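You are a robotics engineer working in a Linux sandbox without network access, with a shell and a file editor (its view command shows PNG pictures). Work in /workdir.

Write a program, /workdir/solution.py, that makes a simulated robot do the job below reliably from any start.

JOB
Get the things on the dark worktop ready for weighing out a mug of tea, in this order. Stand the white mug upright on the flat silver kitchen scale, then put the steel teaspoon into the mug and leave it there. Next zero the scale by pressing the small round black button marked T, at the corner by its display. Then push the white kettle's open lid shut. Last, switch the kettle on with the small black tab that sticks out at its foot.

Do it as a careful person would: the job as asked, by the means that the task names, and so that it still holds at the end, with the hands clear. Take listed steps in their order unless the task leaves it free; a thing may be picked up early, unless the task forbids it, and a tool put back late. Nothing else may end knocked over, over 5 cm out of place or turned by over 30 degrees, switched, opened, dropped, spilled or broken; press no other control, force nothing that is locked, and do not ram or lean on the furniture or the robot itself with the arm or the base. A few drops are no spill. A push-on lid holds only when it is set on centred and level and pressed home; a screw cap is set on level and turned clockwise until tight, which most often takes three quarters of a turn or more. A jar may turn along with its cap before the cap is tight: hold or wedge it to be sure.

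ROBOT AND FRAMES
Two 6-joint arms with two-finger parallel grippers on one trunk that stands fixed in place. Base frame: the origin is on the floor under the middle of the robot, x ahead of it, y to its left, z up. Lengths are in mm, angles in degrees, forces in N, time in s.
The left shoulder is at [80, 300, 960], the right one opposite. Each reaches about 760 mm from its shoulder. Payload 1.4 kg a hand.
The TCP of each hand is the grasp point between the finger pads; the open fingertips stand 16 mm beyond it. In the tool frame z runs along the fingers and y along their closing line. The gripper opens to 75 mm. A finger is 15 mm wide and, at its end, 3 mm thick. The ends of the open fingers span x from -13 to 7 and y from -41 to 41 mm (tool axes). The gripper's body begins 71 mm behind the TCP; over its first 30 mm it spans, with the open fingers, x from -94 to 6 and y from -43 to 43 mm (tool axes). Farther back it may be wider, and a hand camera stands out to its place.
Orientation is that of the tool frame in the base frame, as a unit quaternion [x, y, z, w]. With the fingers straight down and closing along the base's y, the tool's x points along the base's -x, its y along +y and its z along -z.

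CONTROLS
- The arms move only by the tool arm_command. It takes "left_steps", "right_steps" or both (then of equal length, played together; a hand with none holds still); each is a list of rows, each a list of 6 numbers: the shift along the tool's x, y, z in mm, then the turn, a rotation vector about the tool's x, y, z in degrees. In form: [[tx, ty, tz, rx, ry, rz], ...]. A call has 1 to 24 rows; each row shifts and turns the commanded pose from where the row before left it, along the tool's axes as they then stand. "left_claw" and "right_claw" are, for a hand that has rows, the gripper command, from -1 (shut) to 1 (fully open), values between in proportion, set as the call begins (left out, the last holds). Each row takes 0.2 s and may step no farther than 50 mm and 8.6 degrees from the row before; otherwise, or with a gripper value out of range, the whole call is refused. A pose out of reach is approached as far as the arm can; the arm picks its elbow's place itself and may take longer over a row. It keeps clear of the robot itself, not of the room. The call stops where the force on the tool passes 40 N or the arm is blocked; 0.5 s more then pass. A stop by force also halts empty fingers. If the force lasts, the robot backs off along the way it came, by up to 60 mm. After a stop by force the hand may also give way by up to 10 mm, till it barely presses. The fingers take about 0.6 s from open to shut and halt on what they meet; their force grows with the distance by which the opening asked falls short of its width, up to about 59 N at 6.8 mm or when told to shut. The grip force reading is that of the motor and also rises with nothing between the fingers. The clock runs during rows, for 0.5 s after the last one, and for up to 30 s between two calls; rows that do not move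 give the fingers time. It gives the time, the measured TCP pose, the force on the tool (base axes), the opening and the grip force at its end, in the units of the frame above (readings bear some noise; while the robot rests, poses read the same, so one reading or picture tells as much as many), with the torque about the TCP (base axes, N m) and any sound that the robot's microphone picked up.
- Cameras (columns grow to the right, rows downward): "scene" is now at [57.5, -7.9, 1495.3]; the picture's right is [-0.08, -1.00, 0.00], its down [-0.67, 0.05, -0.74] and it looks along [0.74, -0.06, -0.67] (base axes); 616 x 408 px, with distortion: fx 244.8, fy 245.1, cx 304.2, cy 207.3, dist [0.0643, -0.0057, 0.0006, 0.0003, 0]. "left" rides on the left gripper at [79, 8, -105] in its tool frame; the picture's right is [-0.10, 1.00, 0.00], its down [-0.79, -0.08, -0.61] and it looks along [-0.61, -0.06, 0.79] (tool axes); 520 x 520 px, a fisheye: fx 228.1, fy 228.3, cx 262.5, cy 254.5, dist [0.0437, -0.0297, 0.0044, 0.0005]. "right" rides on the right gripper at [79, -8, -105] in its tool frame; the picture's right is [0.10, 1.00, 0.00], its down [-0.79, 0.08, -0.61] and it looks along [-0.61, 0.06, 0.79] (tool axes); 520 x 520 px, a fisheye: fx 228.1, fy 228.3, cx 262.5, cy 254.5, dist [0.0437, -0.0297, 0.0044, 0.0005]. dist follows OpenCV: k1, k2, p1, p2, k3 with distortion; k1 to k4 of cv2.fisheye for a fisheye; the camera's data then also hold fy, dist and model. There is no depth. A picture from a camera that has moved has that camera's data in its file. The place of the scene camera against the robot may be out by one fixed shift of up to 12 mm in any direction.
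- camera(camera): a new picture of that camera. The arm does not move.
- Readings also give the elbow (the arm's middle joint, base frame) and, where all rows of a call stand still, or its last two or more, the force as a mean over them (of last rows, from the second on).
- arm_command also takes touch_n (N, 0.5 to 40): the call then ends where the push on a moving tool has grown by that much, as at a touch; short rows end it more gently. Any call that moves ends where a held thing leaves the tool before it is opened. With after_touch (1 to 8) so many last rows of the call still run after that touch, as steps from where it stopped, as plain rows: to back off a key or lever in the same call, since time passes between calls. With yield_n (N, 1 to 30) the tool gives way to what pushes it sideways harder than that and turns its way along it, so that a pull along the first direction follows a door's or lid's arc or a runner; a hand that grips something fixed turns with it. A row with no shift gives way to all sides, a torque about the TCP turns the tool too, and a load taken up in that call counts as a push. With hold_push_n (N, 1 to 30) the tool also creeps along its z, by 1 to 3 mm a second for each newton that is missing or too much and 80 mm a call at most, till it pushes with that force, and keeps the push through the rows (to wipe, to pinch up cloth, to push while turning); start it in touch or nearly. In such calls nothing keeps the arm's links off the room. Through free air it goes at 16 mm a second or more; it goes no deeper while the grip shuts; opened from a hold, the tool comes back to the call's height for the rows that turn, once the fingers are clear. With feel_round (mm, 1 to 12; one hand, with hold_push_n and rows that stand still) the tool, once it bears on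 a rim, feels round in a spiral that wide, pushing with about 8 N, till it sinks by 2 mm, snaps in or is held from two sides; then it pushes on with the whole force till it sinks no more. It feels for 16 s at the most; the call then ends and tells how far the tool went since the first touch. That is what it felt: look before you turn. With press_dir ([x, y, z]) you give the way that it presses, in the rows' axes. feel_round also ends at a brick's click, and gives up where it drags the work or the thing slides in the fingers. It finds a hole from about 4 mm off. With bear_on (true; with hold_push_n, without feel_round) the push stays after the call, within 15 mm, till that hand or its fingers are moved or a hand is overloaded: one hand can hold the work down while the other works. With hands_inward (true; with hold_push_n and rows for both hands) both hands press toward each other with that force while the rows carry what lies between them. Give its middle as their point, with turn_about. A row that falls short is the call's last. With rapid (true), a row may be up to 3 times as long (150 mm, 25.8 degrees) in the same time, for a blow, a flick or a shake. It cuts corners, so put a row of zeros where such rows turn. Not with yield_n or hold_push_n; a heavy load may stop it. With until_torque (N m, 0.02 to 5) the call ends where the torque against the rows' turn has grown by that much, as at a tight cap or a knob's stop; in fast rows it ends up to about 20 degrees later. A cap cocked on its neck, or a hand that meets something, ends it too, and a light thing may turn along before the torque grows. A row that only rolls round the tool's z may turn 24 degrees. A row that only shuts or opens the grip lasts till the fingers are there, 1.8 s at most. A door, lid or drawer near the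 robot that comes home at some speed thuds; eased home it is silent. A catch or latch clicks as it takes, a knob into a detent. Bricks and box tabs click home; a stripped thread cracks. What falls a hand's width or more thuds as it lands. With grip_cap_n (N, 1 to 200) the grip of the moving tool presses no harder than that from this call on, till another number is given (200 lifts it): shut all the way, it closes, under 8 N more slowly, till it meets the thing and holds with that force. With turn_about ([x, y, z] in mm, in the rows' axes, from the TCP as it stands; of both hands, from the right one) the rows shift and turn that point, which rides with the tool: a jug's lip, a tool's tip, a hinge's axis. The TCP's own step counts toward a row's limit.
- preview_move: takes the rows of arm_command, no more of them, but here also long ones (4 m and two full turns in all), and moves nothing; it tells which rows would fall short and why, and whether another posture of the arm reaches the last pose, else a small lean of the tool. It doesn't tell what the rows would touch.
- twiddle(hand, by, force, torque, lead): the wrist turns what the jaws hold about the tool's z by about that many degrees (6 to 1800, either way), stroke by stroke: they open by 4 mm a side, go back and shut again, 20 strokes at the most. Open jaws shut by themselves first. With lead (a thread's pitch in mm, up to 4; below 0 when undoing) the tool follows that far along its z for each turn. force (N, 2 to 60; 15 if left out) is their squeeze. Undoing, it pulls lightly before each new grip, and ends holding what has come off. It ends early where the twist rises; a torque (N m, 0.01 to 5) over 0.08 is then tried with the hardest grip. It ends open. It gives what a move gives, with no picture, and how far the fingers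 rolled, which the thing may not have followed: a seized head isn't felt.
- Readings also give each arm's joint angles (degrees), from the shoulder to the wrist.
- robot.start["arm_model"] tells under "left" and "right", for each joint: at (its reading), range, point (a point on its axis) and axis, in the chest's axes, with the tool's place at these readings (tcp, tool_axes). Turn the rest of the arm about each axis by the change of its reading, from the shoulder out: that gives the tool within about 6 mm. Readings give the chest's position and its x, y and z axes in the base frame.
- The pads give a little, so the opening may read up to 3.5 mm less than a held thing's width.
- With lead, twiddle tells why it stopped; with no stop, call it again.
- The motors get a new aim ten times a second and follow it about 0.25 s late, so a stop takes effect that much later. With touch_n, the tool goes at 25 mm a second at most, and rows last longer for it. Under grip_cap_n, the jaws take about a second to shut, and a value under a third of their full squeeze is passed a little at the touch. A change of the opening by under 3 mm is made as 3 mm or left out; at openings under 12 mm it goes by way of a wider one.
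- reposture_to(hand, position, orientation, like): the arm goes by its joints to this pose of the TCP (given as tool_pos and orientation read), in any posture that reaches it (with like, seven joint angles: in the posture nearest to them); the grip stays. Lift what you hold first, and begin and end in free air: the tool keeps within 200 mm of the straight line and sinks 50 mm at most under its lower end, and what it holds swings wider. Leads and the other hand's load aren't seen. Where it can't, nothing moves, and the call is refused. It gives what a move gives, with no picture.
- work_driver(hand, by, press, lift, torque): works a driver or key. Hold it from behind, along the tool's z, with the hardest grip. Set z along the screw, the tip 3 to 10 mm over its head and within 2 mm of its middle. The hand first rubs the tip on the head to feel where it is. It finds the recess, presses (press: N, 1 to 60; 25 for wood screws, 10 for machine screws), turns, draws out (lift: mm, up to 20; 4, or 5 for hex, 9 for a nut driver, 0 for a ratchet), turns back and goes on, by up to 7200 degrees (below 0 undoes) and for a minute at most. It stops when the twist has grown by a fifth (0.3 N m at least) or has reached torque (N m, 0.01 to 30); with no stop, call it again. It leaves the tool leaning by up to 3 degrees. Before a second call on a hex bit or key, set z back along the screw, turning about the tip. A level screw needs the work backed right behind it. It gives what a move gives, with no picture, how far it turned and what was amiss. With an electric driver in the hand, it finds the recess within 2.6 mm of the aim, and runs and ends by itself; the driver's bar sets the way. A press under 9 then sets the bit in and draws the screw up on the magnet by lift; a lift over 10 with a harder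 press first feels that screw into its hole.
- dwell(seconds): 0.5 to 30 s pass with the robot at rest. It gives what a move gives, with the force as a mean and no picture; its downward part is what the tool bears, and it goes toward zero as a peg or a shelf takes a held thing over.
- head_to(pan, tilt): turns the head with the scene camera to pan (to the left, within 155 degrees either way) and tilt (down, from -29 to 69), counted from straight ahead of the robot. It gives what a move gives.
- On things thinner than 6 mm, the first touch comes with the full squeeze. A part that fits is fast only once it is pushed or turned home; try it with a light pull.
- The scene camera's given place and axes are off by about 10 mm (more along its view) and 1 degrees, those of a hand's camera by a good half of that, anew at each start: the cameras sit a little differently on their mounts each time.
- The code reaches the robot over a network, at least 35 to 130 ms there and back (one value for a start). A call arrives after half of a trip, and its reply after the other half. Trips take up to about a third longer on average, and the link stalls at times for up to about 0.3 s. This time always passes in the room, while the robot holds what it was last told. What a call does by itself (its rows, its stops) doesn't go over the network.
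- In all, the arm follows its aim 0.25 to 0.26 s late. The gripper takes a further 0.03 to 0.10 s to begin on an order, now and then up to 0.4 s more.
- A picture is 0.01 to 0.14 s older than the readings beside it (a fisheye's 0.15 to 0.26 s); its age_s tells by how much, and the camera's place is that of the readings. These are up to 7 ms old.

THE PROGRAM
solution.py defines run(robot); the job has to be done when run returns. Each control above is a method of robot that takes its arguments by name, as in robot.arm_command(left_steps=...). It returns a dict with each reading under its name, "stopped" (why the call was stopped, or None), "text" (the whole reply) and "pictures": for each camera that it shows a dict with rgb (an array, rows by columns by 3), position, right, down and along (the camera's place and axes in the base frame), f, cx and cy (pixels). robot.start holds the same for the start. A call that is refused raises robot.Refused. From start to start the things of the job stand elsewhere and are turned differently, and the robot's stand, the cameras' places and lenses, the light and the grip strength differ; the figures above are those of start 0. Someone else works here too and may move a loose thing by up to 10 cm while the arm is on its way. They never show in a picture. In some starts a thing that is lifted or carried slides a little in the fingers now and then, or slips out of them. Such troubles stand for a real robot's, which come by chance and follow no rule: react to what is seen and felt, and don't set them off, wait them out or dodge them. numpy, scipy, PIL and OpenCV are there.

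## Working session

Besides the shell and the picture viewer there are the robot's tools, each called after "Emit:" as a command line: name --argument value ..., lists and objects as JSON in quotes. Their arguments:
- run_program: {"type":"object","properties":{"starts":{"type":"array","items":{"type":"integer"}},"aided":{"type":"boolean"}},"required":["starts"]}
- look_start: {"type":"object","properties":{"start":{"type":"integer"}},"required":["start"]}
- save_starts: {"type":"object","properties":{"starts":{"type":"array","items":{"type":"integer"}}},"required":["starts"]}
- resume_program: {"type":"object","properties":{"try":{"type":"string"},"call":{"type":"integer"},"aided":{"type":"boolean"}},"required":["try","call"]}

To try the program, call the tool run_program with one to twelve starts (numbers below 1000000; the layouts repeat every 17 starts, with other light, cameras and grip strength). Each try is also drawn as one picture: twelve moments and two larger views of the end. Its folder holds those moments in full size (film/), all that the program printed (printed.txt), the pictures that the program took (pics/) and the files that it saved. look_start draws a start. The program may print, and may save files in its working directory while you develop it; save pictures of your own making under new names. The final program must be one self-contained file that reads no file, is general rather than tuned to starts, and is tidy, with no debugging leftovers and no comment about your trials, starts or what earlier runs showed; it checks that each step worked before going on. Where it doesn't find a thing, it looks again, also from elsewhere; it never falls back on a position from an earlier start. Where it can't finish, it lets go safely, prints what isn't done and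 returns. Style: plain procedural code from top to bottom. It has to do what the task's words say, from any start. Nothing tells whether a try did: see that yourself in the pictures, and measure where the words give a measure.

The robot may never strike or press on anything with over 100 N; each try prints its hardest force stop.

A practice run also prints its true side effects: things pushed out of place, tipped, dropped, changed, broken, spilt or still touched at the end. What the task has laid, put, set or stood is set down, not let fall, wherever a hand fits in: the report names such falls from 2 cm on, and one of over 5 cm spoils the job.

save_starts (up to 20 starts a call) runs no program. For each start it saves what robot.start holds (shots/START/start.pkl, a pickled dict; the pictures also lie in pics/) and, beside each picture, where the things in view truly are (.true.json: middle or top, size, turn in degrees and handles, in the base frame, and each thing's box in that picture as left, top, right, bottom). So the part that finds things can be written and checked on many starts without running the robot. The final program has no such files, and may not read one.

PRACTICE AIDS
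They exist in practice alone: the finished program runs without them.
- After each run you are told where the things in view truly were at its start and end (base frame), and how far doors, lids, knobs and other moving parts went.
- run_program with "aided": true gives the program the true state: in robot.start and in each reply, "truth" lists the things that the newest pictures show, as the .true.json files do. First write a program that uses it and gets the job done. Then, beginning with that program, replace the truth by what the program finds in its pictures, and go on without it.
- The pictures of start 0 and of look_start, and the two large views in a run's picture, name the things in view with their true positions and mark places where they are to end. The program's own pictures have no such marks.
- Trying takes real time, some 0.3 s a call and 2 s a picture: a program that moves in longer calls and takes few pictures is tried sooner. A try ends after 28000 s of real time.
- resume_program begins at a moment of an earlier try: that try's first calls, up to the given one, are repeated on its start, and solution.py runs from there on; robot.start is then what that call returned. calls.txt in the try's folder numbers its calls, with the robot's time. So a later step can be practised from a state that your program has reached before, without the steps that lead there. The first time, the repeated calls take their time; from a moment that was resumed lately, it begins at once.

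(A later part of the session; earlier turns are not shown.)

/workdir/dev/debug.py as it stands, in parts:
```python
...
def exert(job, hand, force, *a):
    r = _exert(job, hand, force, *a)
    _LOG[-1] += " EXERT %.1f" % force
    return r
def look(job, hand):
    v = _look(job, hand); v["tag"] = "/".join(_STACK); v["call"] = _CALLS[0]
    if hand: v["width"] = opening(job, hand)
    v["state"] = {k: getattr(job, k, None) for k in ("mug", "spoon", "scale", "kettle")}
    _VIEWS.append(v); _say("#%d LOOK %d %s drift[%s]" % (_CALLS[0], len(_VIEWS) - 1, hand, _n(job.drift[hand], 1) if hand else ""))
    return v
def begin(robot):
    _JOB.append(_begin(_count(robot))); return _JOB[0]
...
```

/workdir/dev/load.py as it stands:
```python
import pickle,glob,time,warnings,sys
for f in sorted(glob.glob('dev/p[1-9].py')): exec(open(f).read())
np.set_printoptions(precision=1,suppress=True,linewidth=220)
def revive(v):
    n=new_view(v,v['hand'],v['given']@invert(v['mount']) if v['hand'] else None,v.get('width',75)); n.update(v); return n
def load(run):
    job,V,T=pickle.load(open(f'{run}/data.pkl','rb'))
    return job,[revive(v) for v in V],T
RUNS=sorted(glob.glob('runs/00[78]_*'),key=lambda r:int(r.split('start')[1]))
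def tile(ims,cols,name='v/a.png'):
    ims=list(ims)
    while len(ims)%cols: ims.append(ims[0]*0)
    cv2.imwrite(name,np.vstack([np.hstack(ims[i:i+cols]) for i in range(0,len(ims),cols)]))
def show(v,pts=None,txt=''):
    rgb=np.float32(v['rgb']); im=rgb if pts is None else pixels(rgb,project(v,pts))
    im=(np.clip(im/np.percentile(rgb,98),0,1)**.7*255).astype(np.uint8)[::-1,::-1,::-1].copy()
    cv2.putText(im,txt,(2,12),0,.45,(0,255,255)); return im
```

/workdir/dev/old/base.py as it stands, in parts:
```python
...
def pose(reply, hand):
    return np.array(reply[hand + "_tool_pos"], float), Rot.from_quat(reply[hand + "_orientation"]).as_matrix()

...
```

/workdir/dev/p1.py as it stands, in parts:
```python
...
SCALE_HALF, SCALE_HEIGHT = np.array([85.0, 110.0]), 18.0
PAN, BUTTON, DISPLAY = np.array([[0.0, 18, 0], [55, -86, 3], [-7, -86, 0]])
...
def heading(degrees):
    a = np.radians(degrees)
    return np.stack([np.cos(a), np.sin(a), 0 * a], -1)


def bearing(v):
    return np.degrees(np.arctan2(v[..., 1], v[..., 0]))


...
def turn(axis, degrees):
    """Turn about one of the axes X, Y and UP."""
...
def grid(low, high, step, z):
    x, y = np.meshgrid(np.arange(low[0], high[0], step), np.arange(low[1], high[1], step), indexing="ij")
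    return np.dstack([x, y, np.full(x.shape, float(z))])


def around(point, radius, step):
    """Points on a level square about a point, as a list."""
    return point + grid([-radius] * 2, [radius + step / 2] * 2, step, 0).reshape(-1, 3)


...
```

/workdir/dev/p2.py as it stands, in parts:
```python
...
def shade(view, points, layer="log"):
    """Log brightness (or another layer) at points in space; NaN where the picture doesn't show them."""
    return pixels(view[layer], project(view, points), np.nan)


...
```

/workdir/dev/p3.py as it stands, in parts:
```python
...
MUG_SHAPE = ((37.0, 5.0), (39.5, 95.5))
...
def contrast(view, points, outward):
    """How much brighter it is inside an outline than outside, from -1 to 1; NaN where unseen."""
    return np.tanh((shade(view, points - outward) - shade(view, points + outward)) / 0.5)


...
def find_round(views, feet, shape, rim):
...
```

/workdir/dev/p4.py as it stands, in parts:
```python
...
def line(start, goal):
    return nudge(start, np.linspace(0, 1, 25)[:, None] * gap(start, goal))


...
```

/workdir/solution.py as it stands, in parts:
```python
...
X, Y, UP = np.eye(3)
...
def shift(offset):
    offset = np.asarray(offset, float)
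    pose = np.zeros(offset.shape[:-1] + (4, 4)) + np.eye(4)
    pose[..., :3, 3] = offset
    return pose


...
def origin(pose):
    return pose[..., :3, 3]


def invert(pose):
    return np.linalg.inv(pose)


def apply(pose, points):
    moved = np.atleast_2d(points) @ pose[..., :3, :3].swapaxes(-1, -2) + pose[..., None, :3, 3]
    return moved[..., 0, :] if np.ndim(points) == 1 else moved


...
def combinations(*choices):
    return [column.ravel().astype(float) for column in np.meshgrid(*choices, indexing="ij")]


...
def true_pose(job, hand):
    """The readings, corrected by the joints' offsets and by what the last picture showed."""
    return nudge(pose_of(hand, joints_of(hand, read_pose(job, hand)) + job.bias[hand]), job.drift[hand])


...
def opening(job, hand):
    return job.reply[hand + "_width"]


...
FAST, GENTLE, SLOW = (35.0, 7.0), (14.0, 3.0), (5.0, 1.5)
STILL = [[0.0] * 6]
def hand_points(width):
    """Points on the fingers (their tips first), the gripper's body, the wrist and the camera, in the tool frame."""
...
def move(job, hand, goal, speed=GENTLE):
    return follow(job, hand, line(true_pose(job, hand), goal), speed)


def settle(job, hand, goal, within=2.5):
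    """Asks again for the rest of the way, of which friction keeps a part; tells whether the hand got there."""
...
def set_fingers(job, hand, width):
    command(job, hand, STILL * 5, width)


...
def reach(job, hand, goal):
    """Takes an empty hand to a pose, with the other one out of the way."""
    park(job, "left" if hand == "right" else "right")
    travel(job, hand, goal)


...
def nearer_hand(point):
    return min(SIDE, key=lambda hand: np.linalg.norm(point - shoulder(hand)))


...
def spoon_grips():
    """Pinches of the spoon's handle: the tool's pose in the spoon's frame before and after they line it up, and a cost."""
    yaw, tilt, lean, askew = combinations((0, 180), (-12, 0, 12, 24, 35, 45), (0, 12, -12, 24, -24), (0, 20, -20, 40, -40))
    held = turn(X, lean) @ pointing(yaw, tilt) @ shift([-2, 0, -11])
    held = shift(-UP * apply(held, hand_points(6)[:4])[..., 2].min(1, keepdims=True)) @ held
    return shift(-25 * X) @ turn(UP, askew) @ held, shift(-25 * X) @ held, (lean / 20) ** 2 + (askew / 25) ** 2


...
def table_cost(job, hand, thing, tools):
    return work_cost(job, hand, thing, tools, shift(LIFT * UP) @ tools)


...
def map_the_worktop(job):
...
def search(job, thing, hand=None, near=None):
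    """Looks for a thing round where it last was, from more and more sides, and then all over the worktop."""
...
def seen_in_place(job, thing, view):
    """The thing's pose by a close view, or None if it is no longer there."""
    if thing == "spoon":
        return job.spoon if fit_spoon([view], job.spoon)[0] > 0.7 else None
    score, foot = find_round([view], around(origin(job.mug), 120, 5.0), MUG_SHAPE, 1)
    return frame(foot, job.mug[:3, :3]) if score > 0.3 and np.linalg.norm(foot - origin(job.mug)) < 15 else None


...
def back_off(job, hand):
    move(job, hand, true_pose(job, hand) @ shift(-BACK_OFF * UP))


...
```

View /workdir/v/a.png

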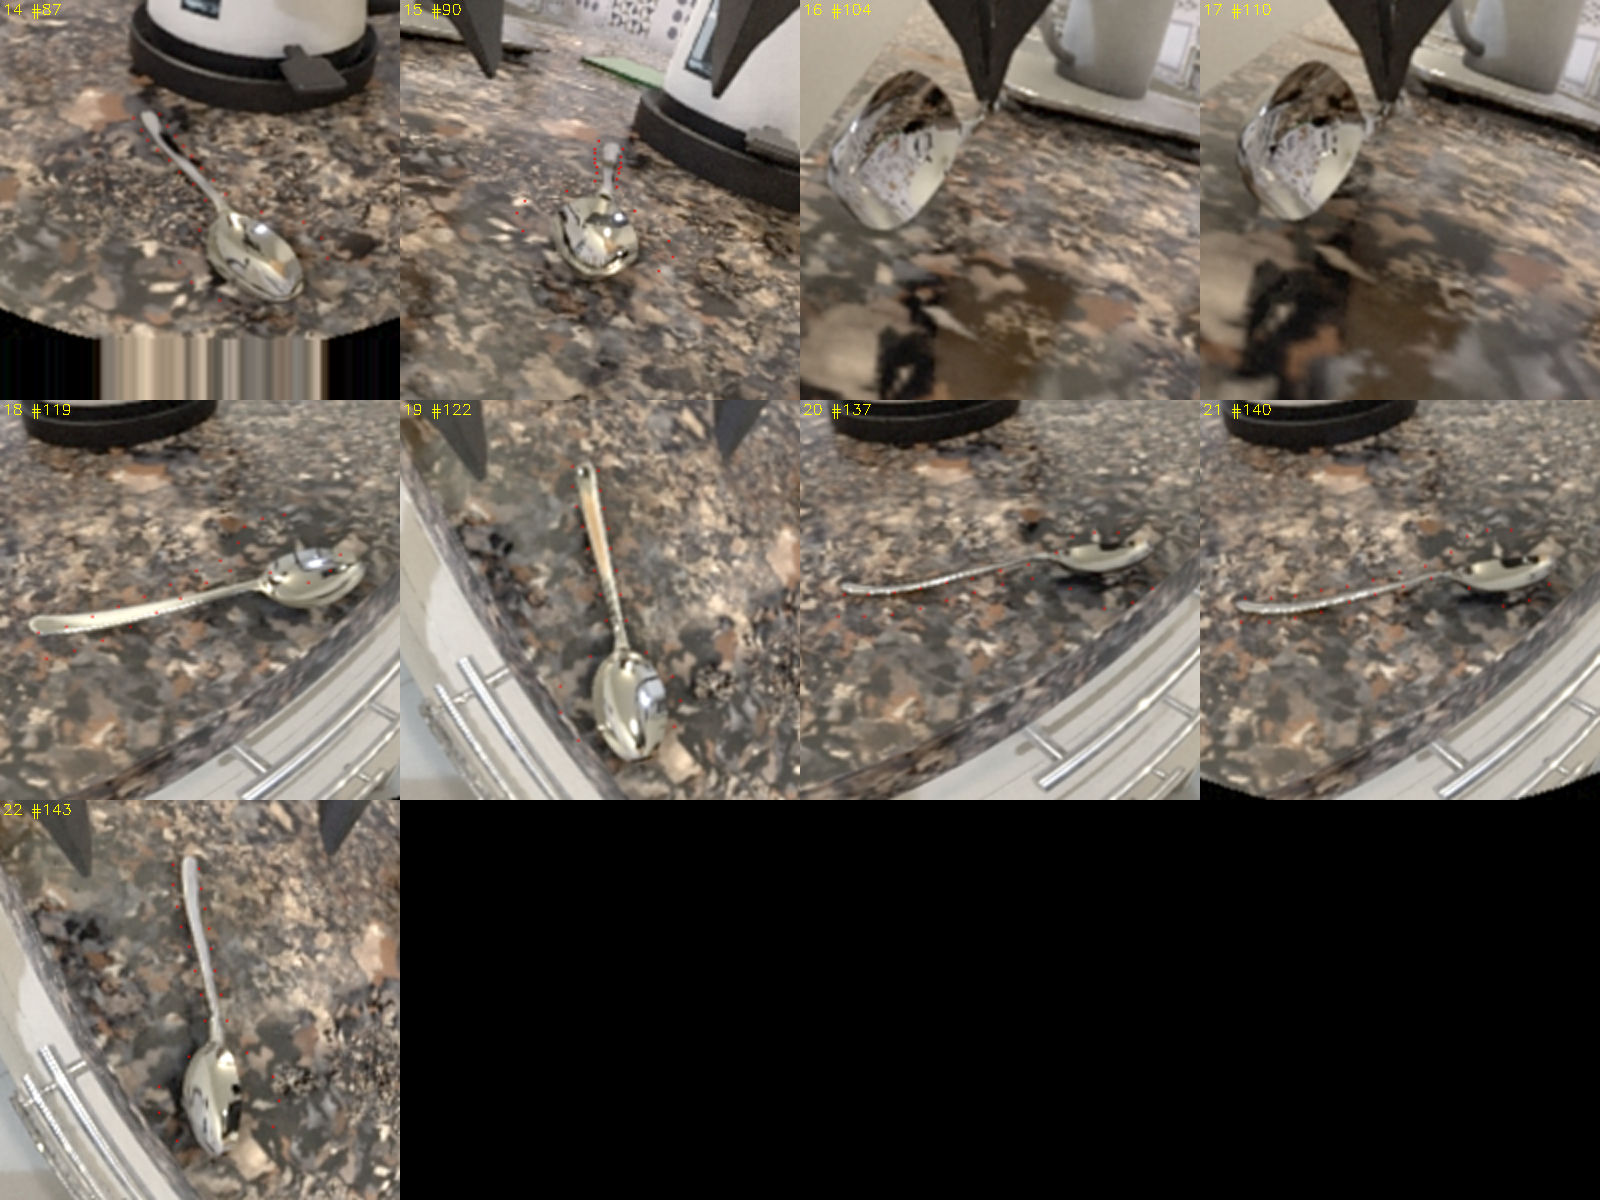

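```bash
cd /workdir; cat > dev/exp1.py <<'E'

def _run(robot):
    job = begin(robot)
    map_the_worktop(job)
    hand = nearer_hand(origin(job.spoon))
    first = True
    for gx, mode in ((-25,'cap8'),(-12,'cap8'),(-25,'w3'),(-12,'w3'),(-35,'cap8'),(0,'cap8'),(-25,'cap20'),(-12,'full'),(0,'full'),(-35,'full'),(-18,'cap4')):
        job.spoon = search(job, 'spoon', hand, origin(job.spoon))
        grips, held, cost = spoon_grips()
        grips = shift((gx+25)*X) @ grips
        yaw, tilt, lean, askew = combinations((0, 180), (-12, 0, 12, 24, 35, 45), (0, 12, -12, 24, -24), (0, 20, -20, 40, -40))
        c = cost * 5 + table_cost(job, hand, 'spoon', job.spoon @ grips)
        g = c.argmin(); tool = job.spoon @ grips[g]
        reach(job, hand, tool @ shift(-70*UP)); v = look(job, hand)
        if seen_in_place(job, 'spoon', v) is None: 
            print('moved'); continue
        set_fingers(job, hand, 24)
        move(job, hand, shift(12*UP) @ tool); settle(job, hand, shift(12*UP) @ tool)
        move(job, hand, shift(-4*UP) @ tool, SLOW); exert(job, hand, -1.0)
        low = lambda: apply(true_pose(job, hand), hand_points(opening(job, hand))[:4])[:, 2].min() - job.top
        z0 = low()
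        set_fingers(job, hand, 12); z1 = low()
        if mode.startswith('cap'): job.reply = job.robot.arm_command(**{hand+'_steps': STILL*12, hand+'_claw': -1}, grip_cap_n=float(mode[3:]))
        elif mode == 'full': set_fingers(job, hand, 0)
        else: set_fingers(job, hand, float(mode[1:]))
        z2, w2, g2 = low(), opening(job, hand), job.reply[hand+'_grasp_force']
        exert(job, hand, 0); move(job, hand, shift(40*UP) @ tool, SLOW)
        v = look(job, hand); v['tag'] = 'held %d %s' % (gx, mode); v['held'] = invert(tool) @ job.spoon
        print(gx, mode, 'yaw %d tilt %d lean %d askew %d' % (yaw[g], tilt[g], lean[g], askew[g]), 'z %.1f %.1f %.1f w %.1f g %.0f -> w %.1f g %.0f' % (z0, z1, z2, w2, g2, opening(job, hand), job.reply[hand+'_grasp_force']))
        move(job, hand, shift(-2*UP) @ tool, SLOW)
        job.reply = job.robot.arm_command(**{hand+'_steps': STILL*5, hand+'_claw': -0.3}, grip_cap_n=200)
        if first: print({k: v for k, v in job.reply.items() if k not in ('pictures', 'text') and not k.startswith(('left', 'right', 'chest'))}); first = False
        back_off(job, hand); set_fingers(job, hand, 75)
E
cat dev/p[1-9].py dev/debug.py dev/exp1.py > solution.py
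```

```text
(no output)
```

Emit:
run_program --starts '[53,42]' --aided true

```text
start 53: the program ran to its end; ended at 500 s after 266 calls; force stops 0; side effects: none; picture: runs/011_start53/film.png
truly, at the start (base frame, mm): mug middle [513.0, -378.0, 957.0], turned 23.0 degrees; kitchen scale pan top [587.0, 42.0, 928.0], turned 180.0 degrees; teaspoon middle [553.0, -229.0, 917.0], turned 98.0 degrees; tea mug top [497.0, -385.0, 917.0], turned 23.0 degrees; kitchen scale tare button middle [532.0, 146.0, 929.0], slid to -0.0 (shut 0.0, open 2.0); kettle lid middle [713.0, -305.0, 1182.0], turned to 82.0 degrees (shut 0.0, open 82.0); kettle switch middle [615.0, -307.0, 948.0], turned to 0.0 degrees (shut 0.0, open 14.0); kitchen scale middle [587.0, 60.0, 919.0], turned 180.0 degrees
truly, at the end (base frame, mm): mug middle [513.0, -378.0, 957.0], turned 23.0 degrees; kitchen scale pan top [587.0, 42.0, 928.0], turned 180.0 degrees; teaspoon middle [555.0, -238.0, 917.0], turned 150.0 degrees; tea mug top [497.0, -385.0, 917.0], turned 23.0 degrees; kitchen scale tare button middle [532.0, 146.0, 929.0], slid to -0.0 (shut 0.0, open 2.0); kettle lid middle [713.0, -305.0, 1182.0], turned to 82.0 degrees (shut 0.0, open 82.0); kettle switch middle [615.0, -307.0, 948.0], turned to 0.0 degrees (shut 0.0, open 14.0); kettle middle [712.0, -283.0, 1024.0], turned -90.0 degrees; kettle base middle [712.0, -252.0, 921.0], turned -90.0 degrees; top sink counter drawer middle [669.0, -239.0, 787.0], slid to 0.0 (shut 0.0, open 475.0); kitchen scale middle [587.0, 60.0, 919.0], turned 180.0 degrees; dial middle [700.0, -480.0, 958.0], turned to 0.0 degrees (shut 0.0, open 355.0); kitchen timer middle [700.0, -480.0, 927.0], turned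 -90.0 degrees; scouring pad middle [807.0, -60.0, 914.0], its own corners [[734.0, -7.0, 914.0], [786.0, -148.0, 914.0], [880.0, -113.0, 914.0], [828.0, 28.0, 914.0]], 100% lying open; second sink counter drawer middle [669.0, -239.0, 641.0], slid to 0.0 (shut 0.0, open 475.0)
truly, parts that move: kitchen scale tare button slides from 0 (shut) to 2 (open) mm: -0 at the start, -0 to -0 on the way, -0 at the end; kettle lid turns from 0 (shut) to 82 (open) degrees: 82 at the start, 82 to 82 on the way, 82 at the end; kettle switch turns from 0 (shut) to 14 (open) degrees: 0 at the start, 0 to 0 on the way, 0 at the end; dial turns from 0 (shut) to 355 (open) degrees: 0 at the start, 0 to 0 on the way, 0 at the end; top sink counter drawer slides from 0 (shut) to 475 (open) mm: 0 at the start, 0 to 0 on the way, 0 at the end; second sink counter drawer slides from 0 (shut) to 475 (open) mm: 0 at the start, 0 to 0 on the way, 0 at the end; third sink counter drawer slides from 0 (shut) to 475 (open) mm: 0 at the start, 0 to 0 on the way, 0 at the end
48.0], 'now': 0.0, 'shut_open': [0.0, 14.0]}, {'name': 'kettle base', 'centre': [712.0, -252.0, 921.0], 'size': [179.0, 179.0, 23.0], 'yaw': -90.0, 'tilt': 0, 'foot_top_z': [910.0, 933.0]}, {'name': 'kettle', 'centre': [712.0, -283.0, 1024.0], 'size': [219.0, 156.0, 196.0], 'yaw': -90.0, 'tilt': 0, 'foot_top_z': [926.0, 1122.0], 'handles': [[712.0, -377.0, 1039.0]]}, {'name': 'top sink counter drawer', 'centre': [669.0, -239.0, 787.0], 'handles': [[424.0, -239.0, 805.0]], 'moves': 'slides', 'axis': [-1.0, 0.0, 0.0], 'now': 0.0, 'shut_open': [0.0, 475.0]}, {'name': 'kitchen timer', 'centre': [700.0, -480.0, 927.0], 'size': [62.0, 62.0, 34.0], 'yaw': -90.0, 'tilt': 0, 'foot_top_z': [910.0, 944.0]}, {'name': 'dial', 'centre': [700.0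, -480.0, 958.0], 'moves': 'turns', 'axis': [0.0, 0.0, -1.0], 'pivot': [700.0, -480.0, 949.0], 'now': 0.0, 'shut_open': [0.0, 355.0]}, {'name': 'second sink counter drawer', 'centre': [669.0, -239.0, 641.0], 'handles': [[424.0, -239.0, 659.0]], 'moves': 'slides', 'axis': [-1.0, 0.0, 0.0], 'now': 0.0, 'shut_open': [0.0, 475.0]}, {'name': 'kitchen scale', 'centre': [587.0, 60.0, 919.0], 'size': [170.0, 220.0, 18.0], 'yaw': 180.0, 'tilt': 0, 'foot_top_z': [910.0, 928.0]}, {'name': 'scouring pad', 'centre': [807.0, -60.0, 914.0], 'corners': [[828.0, 28.0, 914.0], [734.0, -7.0, 914.0], [786.0, -148.0, 914.0], [880.0, -113.0, 914.0]], 'top_z': 914.0, 'own_corners': [[734.0, -7.0, 914.0], [786.0, -148.0, 914.0], [880.0, -113.0, 914.0], [828.0, 28.0, 914.0]], 'lies_open': 1.0}, {'name': 'third sink counter drawer', 'centre': [669.0, -239.0, 496.0], 'handles': [[424.0, -239.0, 514.0]], 'moves': 'slides', 'axis': [-1.0, 0.0, 0.0], 'now': 0.0, 'shut_open': [0.0, 475.0]}]}
-12 cap8 yaw 180 tilt 35 lean -12 askew 0 z 1.7 1.7 2.1 w 6.1 g 9 -> w 6.1 g 8
-25 w3 yaw 180 tilt 35 lean -12 askew 0 z 1.8 2.1 2.6 w 6.1 g 54 -> w 6.1 g 54
-12 w3 yaw 180 tilt 35 lean -12 askew 0 z 1.6 1.9 2.4 w 5.8 g 21 -> w 5.8 g 21
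-35 cap8 yaw 180 tilt 45 lean 0 askew 0 z 0.9 0.9 1.1 w 6.7 g 39 -> w 6.7 g 39
0 cap8 yaw 180 tilt 45 lean 0 askew 0 z 1.2 1.2 1.4 w 5.4 g 8 -> w 5.4 g 9
-25 cap20 yaw 180 tilt 45 lean 0 askew 0 z 1.5 1.5 1.5 w 6.4 g 37 -> w 6.4 g 37
-12 full yaw 180 tilt 45 lean 0 askew 0 z 1.2 1.3 1.5 w 5.8 g 59 -> w 5.8 g 59
0 full yaw 180 tilt 45 lean 0 askew 0 z 1.3 1.4 1.4 w 4.8 g 59 -> w 4.8 g 59
-35 full yaw 180 tilt 45 lean -12 askew 0 z 1.5 1.5 3.3 w 1.3 g 58 -> w 1.3 g 59
-18 cap4 yaw 180 tilt 45 lean 0 askew 0 z 1.4 1.4 1.4 w 6.7 g 6 -> w 6.7 g 7

start 42: the program ran to its end; ended at 496 s after 262 calls; force stops 0; side effects: none; picture: runs/011_start42/film.png
truly, at the start (base frame, mm): mug middle [496.0, -447.0, 957.0], turned 62.0 degrees; kitchen scale pan top [587.0, 42.0, 928.0], turned 180.0 degrees; teaspoon middle [490.0, -211.0, 917.0], turned -48.0 degrees; tea mug top [488.0, -463.0, 917.0], turned 62.0 degrees; kitchen scale tare button middle [532.0, 146.0, 929.0], slid to -0.0 (shut 0.0, open 2.0); kettle lid middle [713.0, -305.0, 1182.0], turned to 82.0 degrees (shut 0.0, open 82.0); kettle switch middle [615.0, -307.0, 948.0], turned to 0.0 degrees (shut 0.0, open 14.0); kitchen scale middle [587.0, 60.0, 919.0], turned 180.0 degrees
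truly, at the end (base frame, mm): mug middle [496.0, -447.0, 957.0], turned 62.0 degrees; kitchen scale pan top [587.0, 42.0, 928.0], turned 180.0 degrees; teaspoon middle [479.0, -214.0, 917.0], turned -44.0 degrees; tea mug top [488.0, -463.0, 917.0], turned 62.0 degrees; kitchen scale tare button middle [532.0, 146.0, 929.0], slid to -0.0 (shut 0.0, open 2.0); kettle lid middle [713.0, -305.0, 1182.0], turned to 82.0 degrees (shut 0.0, open 82.0); kettle switch middle [615.0, -307.0, 948.0], turned to 0.0 degrees (shut 0.0, open 14.0); kitchen scale middle [587.0, 60.0, 919.0], turned 180.0 degrees; kettle base middle [712.0, -252.0, 921.0], turned -90.0 degrees; kettle middle [712.0, -283.0, 1024.0], turned -90.0 degrees; top sink counter drawer middle [669.0, -239.0, 787.0], slid to 0.0 (shut 0.0, open 475.0); scouring pad middle [807.0, -60.0, 914.0], its own corners [[734.0, -7.0, 914.0], [786.0, -148.0, 914.0], [880.0, -113.0, 914.0], [828.0, 28.0, 914.0]], 100% lying open; dial middle [700.0, -480.0, 958.0], turned to 0.0 degrees (shut 0.0, open 355.0); kitchen timer middle [700.0, -480.0, 927.0], turned -90.0 degrees; second sink counter drawer middle [669.0, -239.0, 641.0], slid to 0.0 (shut 0.0, open 475.0)
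truly, parts that move: kitchen scale tare button slides from 0 (shut) to 2 (open) mm: -0 at the start, -0 to -0 on the way, -0 at the end; kettle lid turns from 0 (shut) to 82 (open) degrees: 82 at the start, 82 to 82 on the way, 82 at the end; kettle switch turns from 0 (shut) to 14 (open) degrees: 0 at the start, 0 to 0 on the way, 0 at the end; dial turns from 0 (shut) to 355 (open) degrees: 0 at the start, 0 to 0 on the way, 0 at the end; top sink counter drawer slides from 0 (shut) to 475 (open) mm: 0 at the start, 0 to 0 on the way, 0 at the end; second sink counter drawer slides from 0 (shut) to 475 (open) mm: 0 at the start, 0 to 0 on the way, 0 at the end
82.0, 'shut_open': [0.0, 82.0]}, {'name': 'kettle switch', 'centre': [615.0, -307.0, 948.0], 'handles': [[611.0, -310.0, 952.0]], 'moves': 'turns', 'axis': [0.5, -0.87, 0.0], 'pivot': [649.0, -288.0, 948.0], 'now': 0.0, 'shut_open': [0.0, 14.0]}, {'name': 'top sink counter drawer', 'centre': [669.0, -239.0, 787.0], 'handles': [[424.0, -239.0, 805.0]], 'moves': 'slides', 'axis': [-1.0, 0.0, 0.0], 'now': 0.0, 'shut_open': [0.0, 475.0]}, {'name': 'kettle base', 'centre': [712.0, -252.0, 921.0], 'size': [179.0, 179.0, 23.0], 'yaw': -90.0, 'tilt': 0, 'foot_top_z': [910.0, 933.0]}, {'name': 'kettle', 'centre': [712.0, -283.0, 1024.0], 'size': [219.0, 156.0, 196.0], 'yaw': -90.0, 'tilt': 0, 'foot_top_z': [926.0, 1122.0], 'handles': [[712.0, -377.0, 1039.0]]}, {'name': 'kitchen scale', 'centre': [587.0, 60.0, 919.0], 'size': [170.0, 220.0, 18.0], 'yaw': 180.0, 'tilt': 0, 'foot_top_z': [910.0, 928.0]}, {'name': 'second sink counter drawer', 'centre': [669.0, -239.0, 641.0], 'handles': [[424.0, -239.0, 659.0]], 'moves': 'slides', 'axis': [-1.0, 0.0, 0.0], 'now': 0.0, 'shut_open': [0.0, 475.0]}, {'name': 'scouring pad',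 'centre': [807.0, -60.0, 914.0], 'corners': [[828.0, 28.0, 914.0], [734.0, -7.0, 914.0], [786.0, -148.0, 914.0], [880.0, -113.0, 914.0]], 'top_z': 914.0, 'own_corners': [[734.0, -7.0, 914.0], [786.0, -148.0, 914.0], [880.0, -113.0, 914.0], [828.0, 28.0, 914.0]], 'lies_open': 1.0}, {'name': 'kitchen timer', 'centre': [700.0, -480.0, 927.0], 'size': [62.0, 62.0, 34.0], 'yaw': -90.0, 'tilt': 0, 'foot_top_z': [910.0, 944.0]}, {'name': 'dial', 'centre': [700.0, -480.0, 958.0], 'moves': 'turns', 'axis': [0.0, 0.0, -1.0], 'pivot': [700.0, -480.0, 949.0], 'now': 0.0, 'shut_open': [0.0, 355.0]}]}
-12 cap8 yaw 0 tilt 35 lean 0 askew 0 z 0.4 0.5 0.4 w 6.2 g 8 -> w 6.2 g 8
-25 w3 yaw 0 tilt 35 lean 0 askew 0 z -0.1 -0.1 -0.1 w 6.2 g 52 -> w 6.2 g 51
-12 w3 yaw 0 tilt 35 lean 0 askew 0 z -0.3 -0.3 -0.4 w 5.9 g 25 -> w 5.9 g 24
-35 cap8 yaw 0 tilt 45 lean 0 askew 0 z -0.0 0.0 0.2 w 7.0 g 41 -> w 7.0 g 40
0 cap8 yaw 0 tilt 35 lean 0 askew 0 z 0.3 0.4 0.5 w 5.4 g 8 -> w 0.0 g 16
-25 cap20 yaw 0 tilt 24 lean 0 askew 0 z -0.7 -0.2 -0.2 w 6.2 g 34 -> w 6.2 g 34
-12 full yaw 0 tilt 24 lean 0 askew 0 z 0.1 0.1 0.2 w 5.6 g 57 -> w 5.6 g 57
0 full yaw 0 tilt 35 lean 0 askew 0 z -0.2 -0.3 -0.3 w 5.0 g 57 -> w 0.0 g 44
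-35 full yaw 0 tilt 35 lean 0 askew 0 z -0.0 0.0 -0.1 w 6.4 g 57 -> w 6.4 g 57
-18 cap4 yaw 0 tilt 35 lean 0 askew 0 z -0.5 -0.5 -0.5 w 6.2 g 26 -> w 6.2 g 25
```

```bash
cd /workdir; cat > dev/t.py <<'E'
exec(open('dev/load.py').read())
ims=[]
for r in ('011_start53','011_start42'):
  job,V,T=load('runs/'+r)
  for i,v in enumerate(V):
    if v['tag'].startswith('held'):
        im=show(v); im=im[200:500,160:360].copy(); cv2.putText(im,v['tag'][5:]+' %.1f'%v['width'],(2,14),0,.5,(0,255,255)); ims.append(im)
tile(ims,8)
E
python3 dev/t.py; grep -a -o "^{[^[]*" runs/011_start42/printed.txt | cut -c1-300;  grep -a 'yaw [0-9]* tilt' runs/011_start*/printed.txt | grep -- '-25 cap8' | cut -c1-200; grep -n -B6 -A3 'w0.0' runs/011_start42/log.txt | cut -c1-120 | head -12
```

```text
{'stopped': None, 't': 92.3, 'head pan, tilt': 
runs/011_start42/printed.txt:-25 cap8 yaw 0 tilt 35 lean 0 askew 0 z -0.4 -0.4 -0.4 w 6.6 g 35 -> w 6.6 g 35
runs/011_start53/printed.txt:-25 cap8 yaw 180 tilt 35 lean -12 askew 20 z 1.6 1.8 2.0 w 6.4 g 31 -> w 6.4 g 30
137-#144 t275 r W24 tip[470.8 -174.4 60.8] F0 lag[1 0 -3 -1 0 -1] w23.8 g0   
138-#145 t277 r  tip[494.8 -203.2 12.8] F-0 lag[3 -1 -4 0 0 -0] w23.8 g0    miss[-2 1 1]
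139-#146 t280 r  tip[500.0 -202.7 0.6] F3 lag[0 -2 -9 -0 1 -0] w24.0 g0    miss[3 1 5]
140-#147 t281 r  tip[499.9 -202.7 0.4] F6 lag[0 -2 -8 -0 1 -0] w23.8 g0    EXERT -1.0
141-#148 t283 r W12 tip[499.5 -203.1 0.4] F4 lag[1 -2 -8 0 1 -1] w11.8 g0   
142-#150 t288 r  tip[499.8 -203.1 0.5] F2 lag[0 -2 -8 -0 1 -1] w5.4 g8    EXERT 0.0
143:#151 t291 r  tip[492.9 -206.2 25.7] F-1 lag[0 0 0 0 0 0] w0.0 g16 stopped in row 11 (right hand): the held thing lef
144-#153 LOOK 24 right drift[0.6 1.1 -0.0 -0.5 -0.5 0.4]
145:#154 t295 r  tip[497.6 -203.2 0.7] F2 lag[-1 -1 -3 -0 0 -0] w0.0 g16    miss[1 1 3]
146-#156 t300 r  tip[469.9 -174.5 48.1] F-2 lag[0 0 7 -0 -1 0] w25.9 g0    miss[-1 -2 -10]
147-#157 t302 r W75 tip[470.3 -174.5 49.0] F-1 lag[0 0 6 -0 -1 0] w74.9 g0   
148-search spoon
```

View /workdir/v/a.png

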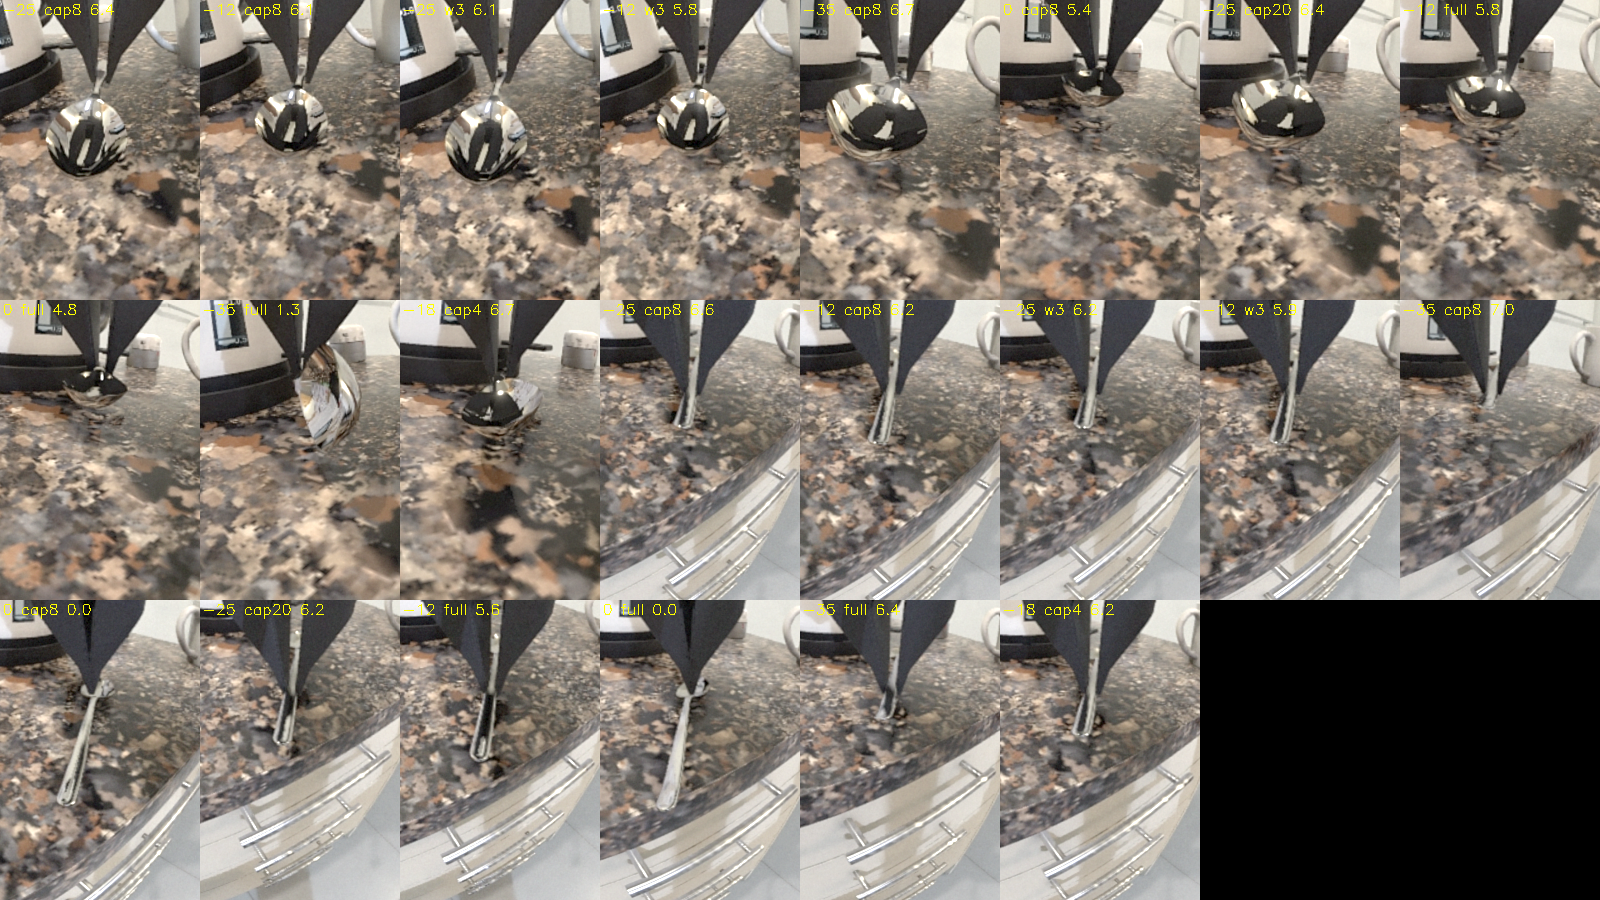

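```bash
cd /workdir; grep -h -o 'stopped in.*' runs/011_start42/log.txt runs/010_start53/log.txt runs/009_start53/log.txt | sed 's/row [0-9]*//' | cut -c1-400 | sed 's/ miss.*//' | sort -u
cat > dev/t.py <<'E'
exec(open('dev/load.py').read())
ims=[]
for r in ('010_start53','010_start51'):
  job,V,T=load('runs/'+r)
  K=job.kettle; print(origin(K),bearing(K[:3,0]))
  for i,v in enumerate(V):
    if v['tag'].startswith('switch') :
        # unrolled body and top view of the tab
        a,z=np.meshgrid(np.arange(-170,30,.75),np.arange(220,0,-1.0))
        r_=np.interp(z,[32,125,212],[78.5,70,60])
        p=apply(K,(heading(a)*r_[...,None]+UP*z[...,None]).reshape(-1,3)).reshape(a.shape+(3,))
        im=show(v,p)[::-1,::-1].copy()
        for d in (-60,-90,-120): cv2.line(im,(int((d+170)/.75),0),(int((d+170)/.75),8),(0,0,255))
        g=apply(K@turn(UP,-60),grid((60,-44),(140,45),1/3,42).reshape(-1,3)).reshape(240,-1,3)
        b=show(v,g)[::-1,::-1].copy()[:,:267]
        for x in (90,100,110,120,130): cv2.circle(b,(132,(x-60)*3),1,(0,0,255),-1)
        ims.append(np.vstack([im[:,:267],b]))
tile(ims,7)
E
python3 dev/t.py
```

```text
stopped in  (right hand): the arm was blocked (hand on something outside); the commanded pose is now the measured one   EXERT -6.0
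stopped in  (right hand): the force on the tool changed by as much as was asked; the commanded pose now lies on the row's line, as far along as the tool got  
stopped in  (right hand): the held thing left the tool; the commanded pose is now the measured one  
[ 727.5 -246.   908.6] -91.99999999999999
[779.5 -88.5 910.5] -91.99999999999999
```

View /workdir/v/a.png

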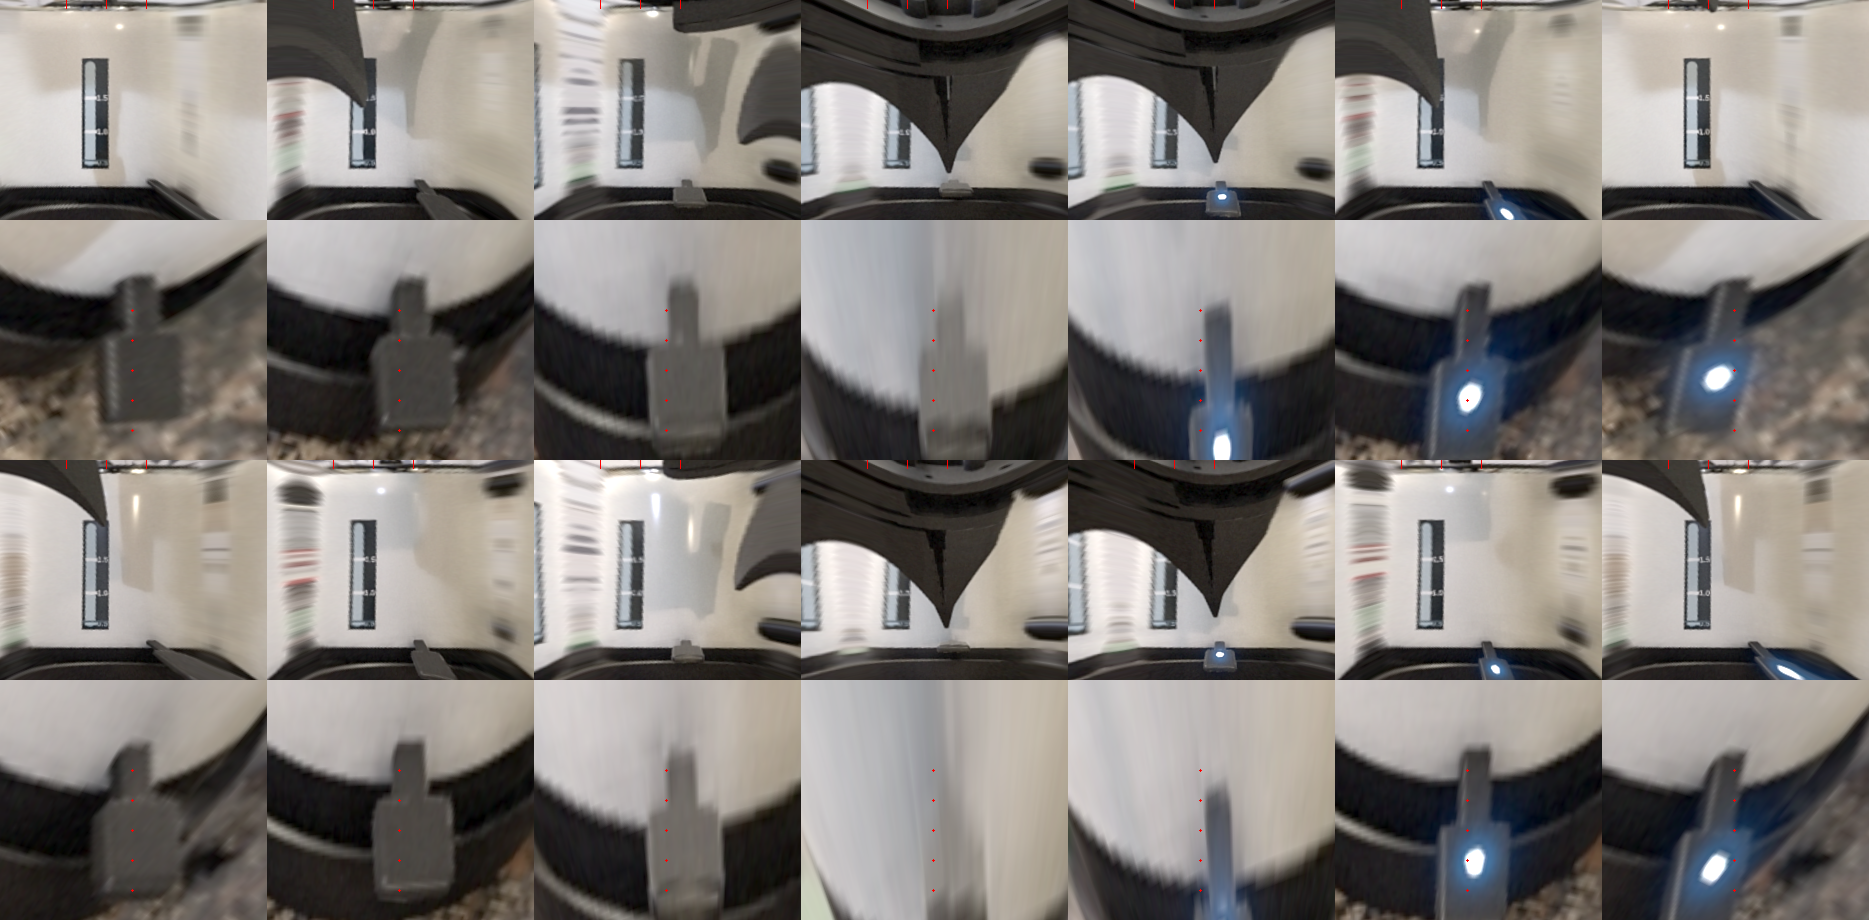

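```bash
cd /workdir; cat > dev/t.py <<'E'
exec(open('dev/load.py').read())
ims=[]
for r in ('010_start53','010_start51'):
  job,V,T=load('runs/'+r)
  for i,v in enumerate(V):
    if v['hand'] and ('zero' in v['tag'] or v['tag']=='' or i in (2,3)):
        g=grid((-50,-112),(75,-60),.4,0); g=apply(job.scale,g.reshape(-1,3)).reshape(g.shape).transpose(1,0,2)
        im=show(v,g)[::-1].copy(); cv2.putText(im,'%d %s'%(i,v['tag'][:4]),(2,12),0,.45,(0,0,255)); ims.append(im)
tile(ims,6)
E
python3 dev/t.py
```

```text
(no output)
```

View /workdir/v/a.png

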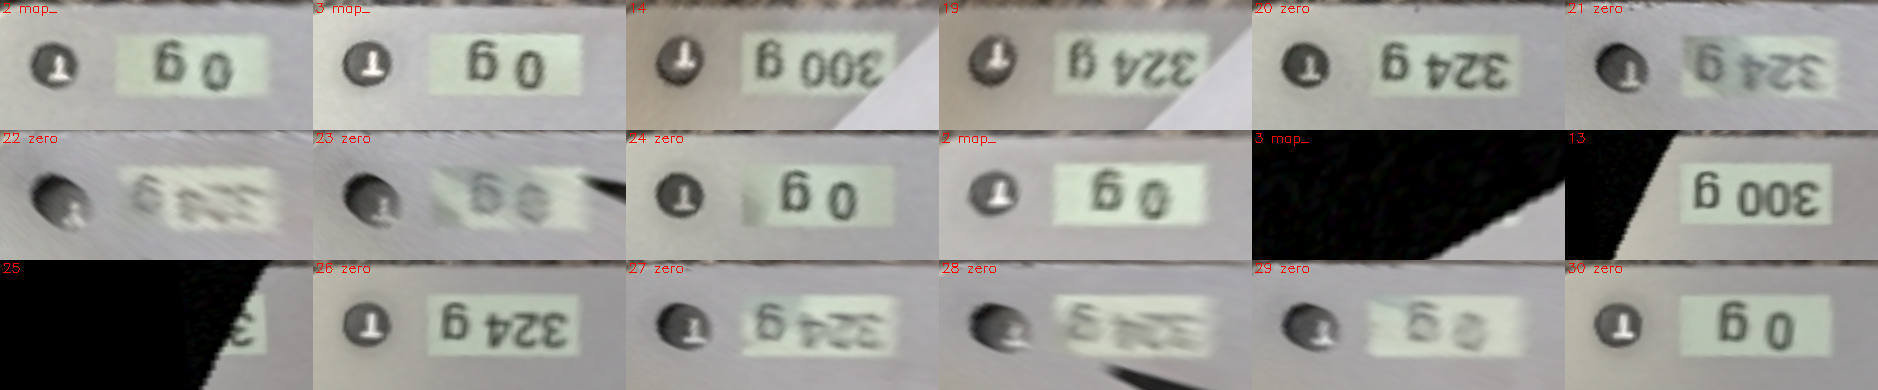

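```bash
cd /workdir; cat > dev/t.py <<'E'
exec(open('dev/load.py').read())
def scale_outline(views, pose, reach):
    s = np.linspace(-0.8, 0.8, 16)
    edge = np.vstack([np.column_stack(side) for e in (-1, 1) for side in ((s, 0 * s + e, 0 * s), (0 * s + e, s, 0 * s))])
    points, outward = apply(pose, edge * [*SCALE_HALF, 0]), reach * np.trunc(edge) @ pose[:3, :3].T
    return np.mean([np.nan_to_num(contrast(view, points, outward)) for view in views])
def lid_dark(views,K):
    angles=np.arange(0,91,6.)
    pts=apply(K@shift([62,0,215])@turn(Y,angles),np.array([[-r,y,3] for r in (45,60,75,90) for y in (-20,0,20)]+[[-58,0,18]]*3))
    return np.array([np.nanmean(shade(v,pts),1) for v in views]).mean(0)
acc=[]
for r in ('009_start53','010_start53','010_start51'):
  job,V,T=load('runs/'+r)
  for i,v in enumerate(V):
    if 'deliver' in v['tag'] or v['tag']=='':
        feet=around(apply(job.scale,PAN),100,5.); sc,foot=find_round([v],feet,MUG_SHAPE,1)
        print(r,i,v['tag'],'outline %.2f'%scale_outline([v],job.scale,4),'moved',np.array([scale_outline([v],shift(60*heading(a))@job.scale,4) for a in (0,60,120,180,240,300)]),'mug %.2f'%sc,apply(invert(job.scale),foot)-PAN)
    if 'lid' in v['tag'] or i==0: print(r,i,v['hand'],lid_dark([v],job.kettle))
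  if r!='009_start53':
    for i in (2,24 if r=='010_start53' else 30):
      g=grid((-40,-102),(36,-70),.2,0); acc.append(shade(V[i],apply(job.scale,g.reshape(-1,3)).reshape(g.shape)))
a=np.vstack([(x-x.min())/(x.max()-x.min()) for x in (y.T for y in acc)]); cv2.imwrite('v/a.png',np.uint8(a*255))
E
python3 dev/t.py 2>&1 | grep -v Warn
```

```text
009_start53 0 None [3.  3.1 3.5 3.7 4.  4.1 4.2 4.2 4.  3.9 3.6 3.3 3.2 3.1 3.  3.1]
009_start53 8 transfer/deliver outline 0.47 moved [ 0.2  0.1 -0.   0.1  0.   0. ] mug 0.29 [99.5 89.9  0. ]
009_start53 9 transfer/deliver outline 0.40 moved [0.2 0.1 0.  0.  0.  0. ] mug 0.41 [20.8 16.7  0. ]
009_start53 13 transfer/deliver outline 0.05 moved [ 0.  -0.   0.1 -0.   0.  -0. ] mug 0.29 [ 6.8 17.9  0. ]
009_start53 14 transfer/deliver outline 0.06 moved [0.  0.1 0.  0.  0.  0. ] mug 0.34 [6.1 4.9 0. ]
010_start53 0 None [3.1 3.2 3.5 3.8 4.  4.1 4.2 4.1 4.  3.9 3.5 3.3 3.2 3.1 3.  3.2]
010_start53 12 transfer/deliver outline 0.38 moved [ 0.2  0.1 -0.1  0.2 -0.   0. ] mug 0.29 [ -8.4 -21.9   0. ]
010_start53 13 transfer/deliver outline 0.30 moved [ 0.1  0.  -0.   0.   0.  -0. ] mug 0.34 [13.9 -3.7  0. ]
010_start53 14  outline 0.37 moved [ 0.1  0.1 -0.   0.1 -0.   0. ] mug 0.69 [18.5 -1.3  0. ]
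010_start53 17 transfer/deliver outline 0.17 moved [ 0. -0.  0.  0.  0. -0.] mug 0.37 [ 4.9 -5.6  0. ]
010_start53 18 transfer/deliver outline 0.01 moved [ 0.1 -0.1 -0.1  0.   0.   0.1] mug 0.38 [ 9.5 -1.7  0. ]
010_start53 19  outline 0.46 moved [ 0.1 -0.  -0.   0.1  0.   0. ] mug 0.75 [18.5 -0.8  0. ]
010_start53 25 None [3.1 3.2 3.6 3.8 4.  4.1 4.2 4.2 4.1 3.9 3.6 3.3 3.2 3.2 3.1 3.2]
010_start53 26 right [4.2 4.6 4.5 4.6 4.5 4.5 4.6 4.6 4.1 4.1 3.7 3.5 3.4 3.6 3.9 4. ]
010_start53 27 right [4.2 4.5 4.5 4.5 4.5 4.5 4.5 4.4 4.  3.9 3.5 3.2 3.1 3.4 3.8 4.1]
010_start53 28 right [4.3 3.7 4.1 3.9 4.5 4.6 4.5 4.5 4.6 4.5 4.3 4.5 4.3 4.3 4.6 4.4]
010_start53 29 right [4.5 4.4 4.3 4.4 3.9 4.5 4.  4.5 4.7 4.2 4.4 4.6 4.7 4.6 4.6 4.7]
010_start53 30 right [4.2 4.  3.7 3.8 4.  4.4 4.5 4.5 4.6 4.3 4.5 4.5 4.5 4.6 4.7 4.7]
010_start53 31 None [3.  3.  3.  3.3 3.4 3.4 3.4 3.2 3.1 3.  2.9 2.8 3.  3.1 3.1 3.1]
010_start51 0 None [3.2 3.5 3.8 4.  4.2 4.3 4.3 4.4 4.3 4.3 4.3 4.2 4.  3.8 3.8 4. ]
010_start51 8 transfer/deliver outline 0.31 moved [0.  0.  0.  0.1 0.  0. ] mug 0.28 [56.7 71.   0. ]
010_start51 9 transfer/deliver outline 0.25 moved [ 0.   0.   0.   0.1 -0.1 -0. ] mug 0.34 [67.5 88.8  0. ]
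010_start51 11 transfer/deliver outline 0.30 moved [ 0.1 -0.1 -0.   0.1  0.   0.1] mug 0.25 [-17.9   5.8   0. ]
010_start51 12 transfer/deliver outline 0.25 moved [ 0.   0.  -0.   0.1  0.  -0. ] mug 0.21 [ 39.  -60.2   0. ]
010_start51 13  outline 0.39 moved [ 0.3 -0.  -0.   0.1 -0.  -0. ] mug 0.90 [-4.  -1.9  0. ]
010_start51 16 transfer/deliver outline 0.01 moved [ 0.  -0.  -0.1 -0.  -0.1 -0. ] mug 0.33 [ 32.7 100.9   0. ]
010_start51 17 transfer/deliver outline 0.01 moved [ 0.  -0.1 -0.1 -0.   0.   0.1] mug 0.22 [-42.5  89.7   0. ]
010_start51 23 transfer/deliver outline 0.00 moved [ 0.  0.  0.  0.  0. -0.] mug 0.23 [-11.4   3.2   0. ]
010_start51 24 transfer/deliver outline 0.00 moved [-0.1 -0.  -0.  -0.  -0.  -0.1] mug 0.36 [58.1 66.   0. ]
010_start51 25  outline 0.21 moved [ 0.1 -0.  -0.   0.  -0.  -0. ] mug 0.65 [-4.  -1.9  0. ]
010_start51 31 None [3.2 3.5 3.9 4.1 4.2 4.3 4.3 4.4 4.4 4.4 4.4 4.2 4.  3.8 3.8 4. ]
010_start51 32 right [4.4 4.2 4.4 4.4 4.4 4.5 4.5 4.  3.9 3.5 3.2 3.1 3.2 3.3 3.7 3.9]
010_start51 33 right [4.5 4.4 4.3 4.5 4.6 4.6 4.5 4.  3.8 3.4 3.2 3.  3.2 3.4 3.6 3.9]
010_start51 34 right [4.6 4.5 4.2 4.2 4.1 4.2 4.4 4.5 4.7 4.6 4.6 4.5 4.4 4.4 4.4 4.4]
010_start51 35 right [4.4 4.4 4.3 4.3 4.2 4.4 3.9 4.4 4.4 4.4 4.3 4.4 4.5 4.6 4.6 4.6]
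010_start51 36 right [4.6 4.6 4.6 4.4 4.6 4.1 4.4 4.2 4.4 4.4 4.5 4.6 4.6 4.6 4.6 4.7]
010_start51 37 None [3.3 3.4 3.6 3.9 4.1 4.3 4.3 4.4 4.4 4.4 4.4 4.5 4.4 4.4 4.5 4.4]
```

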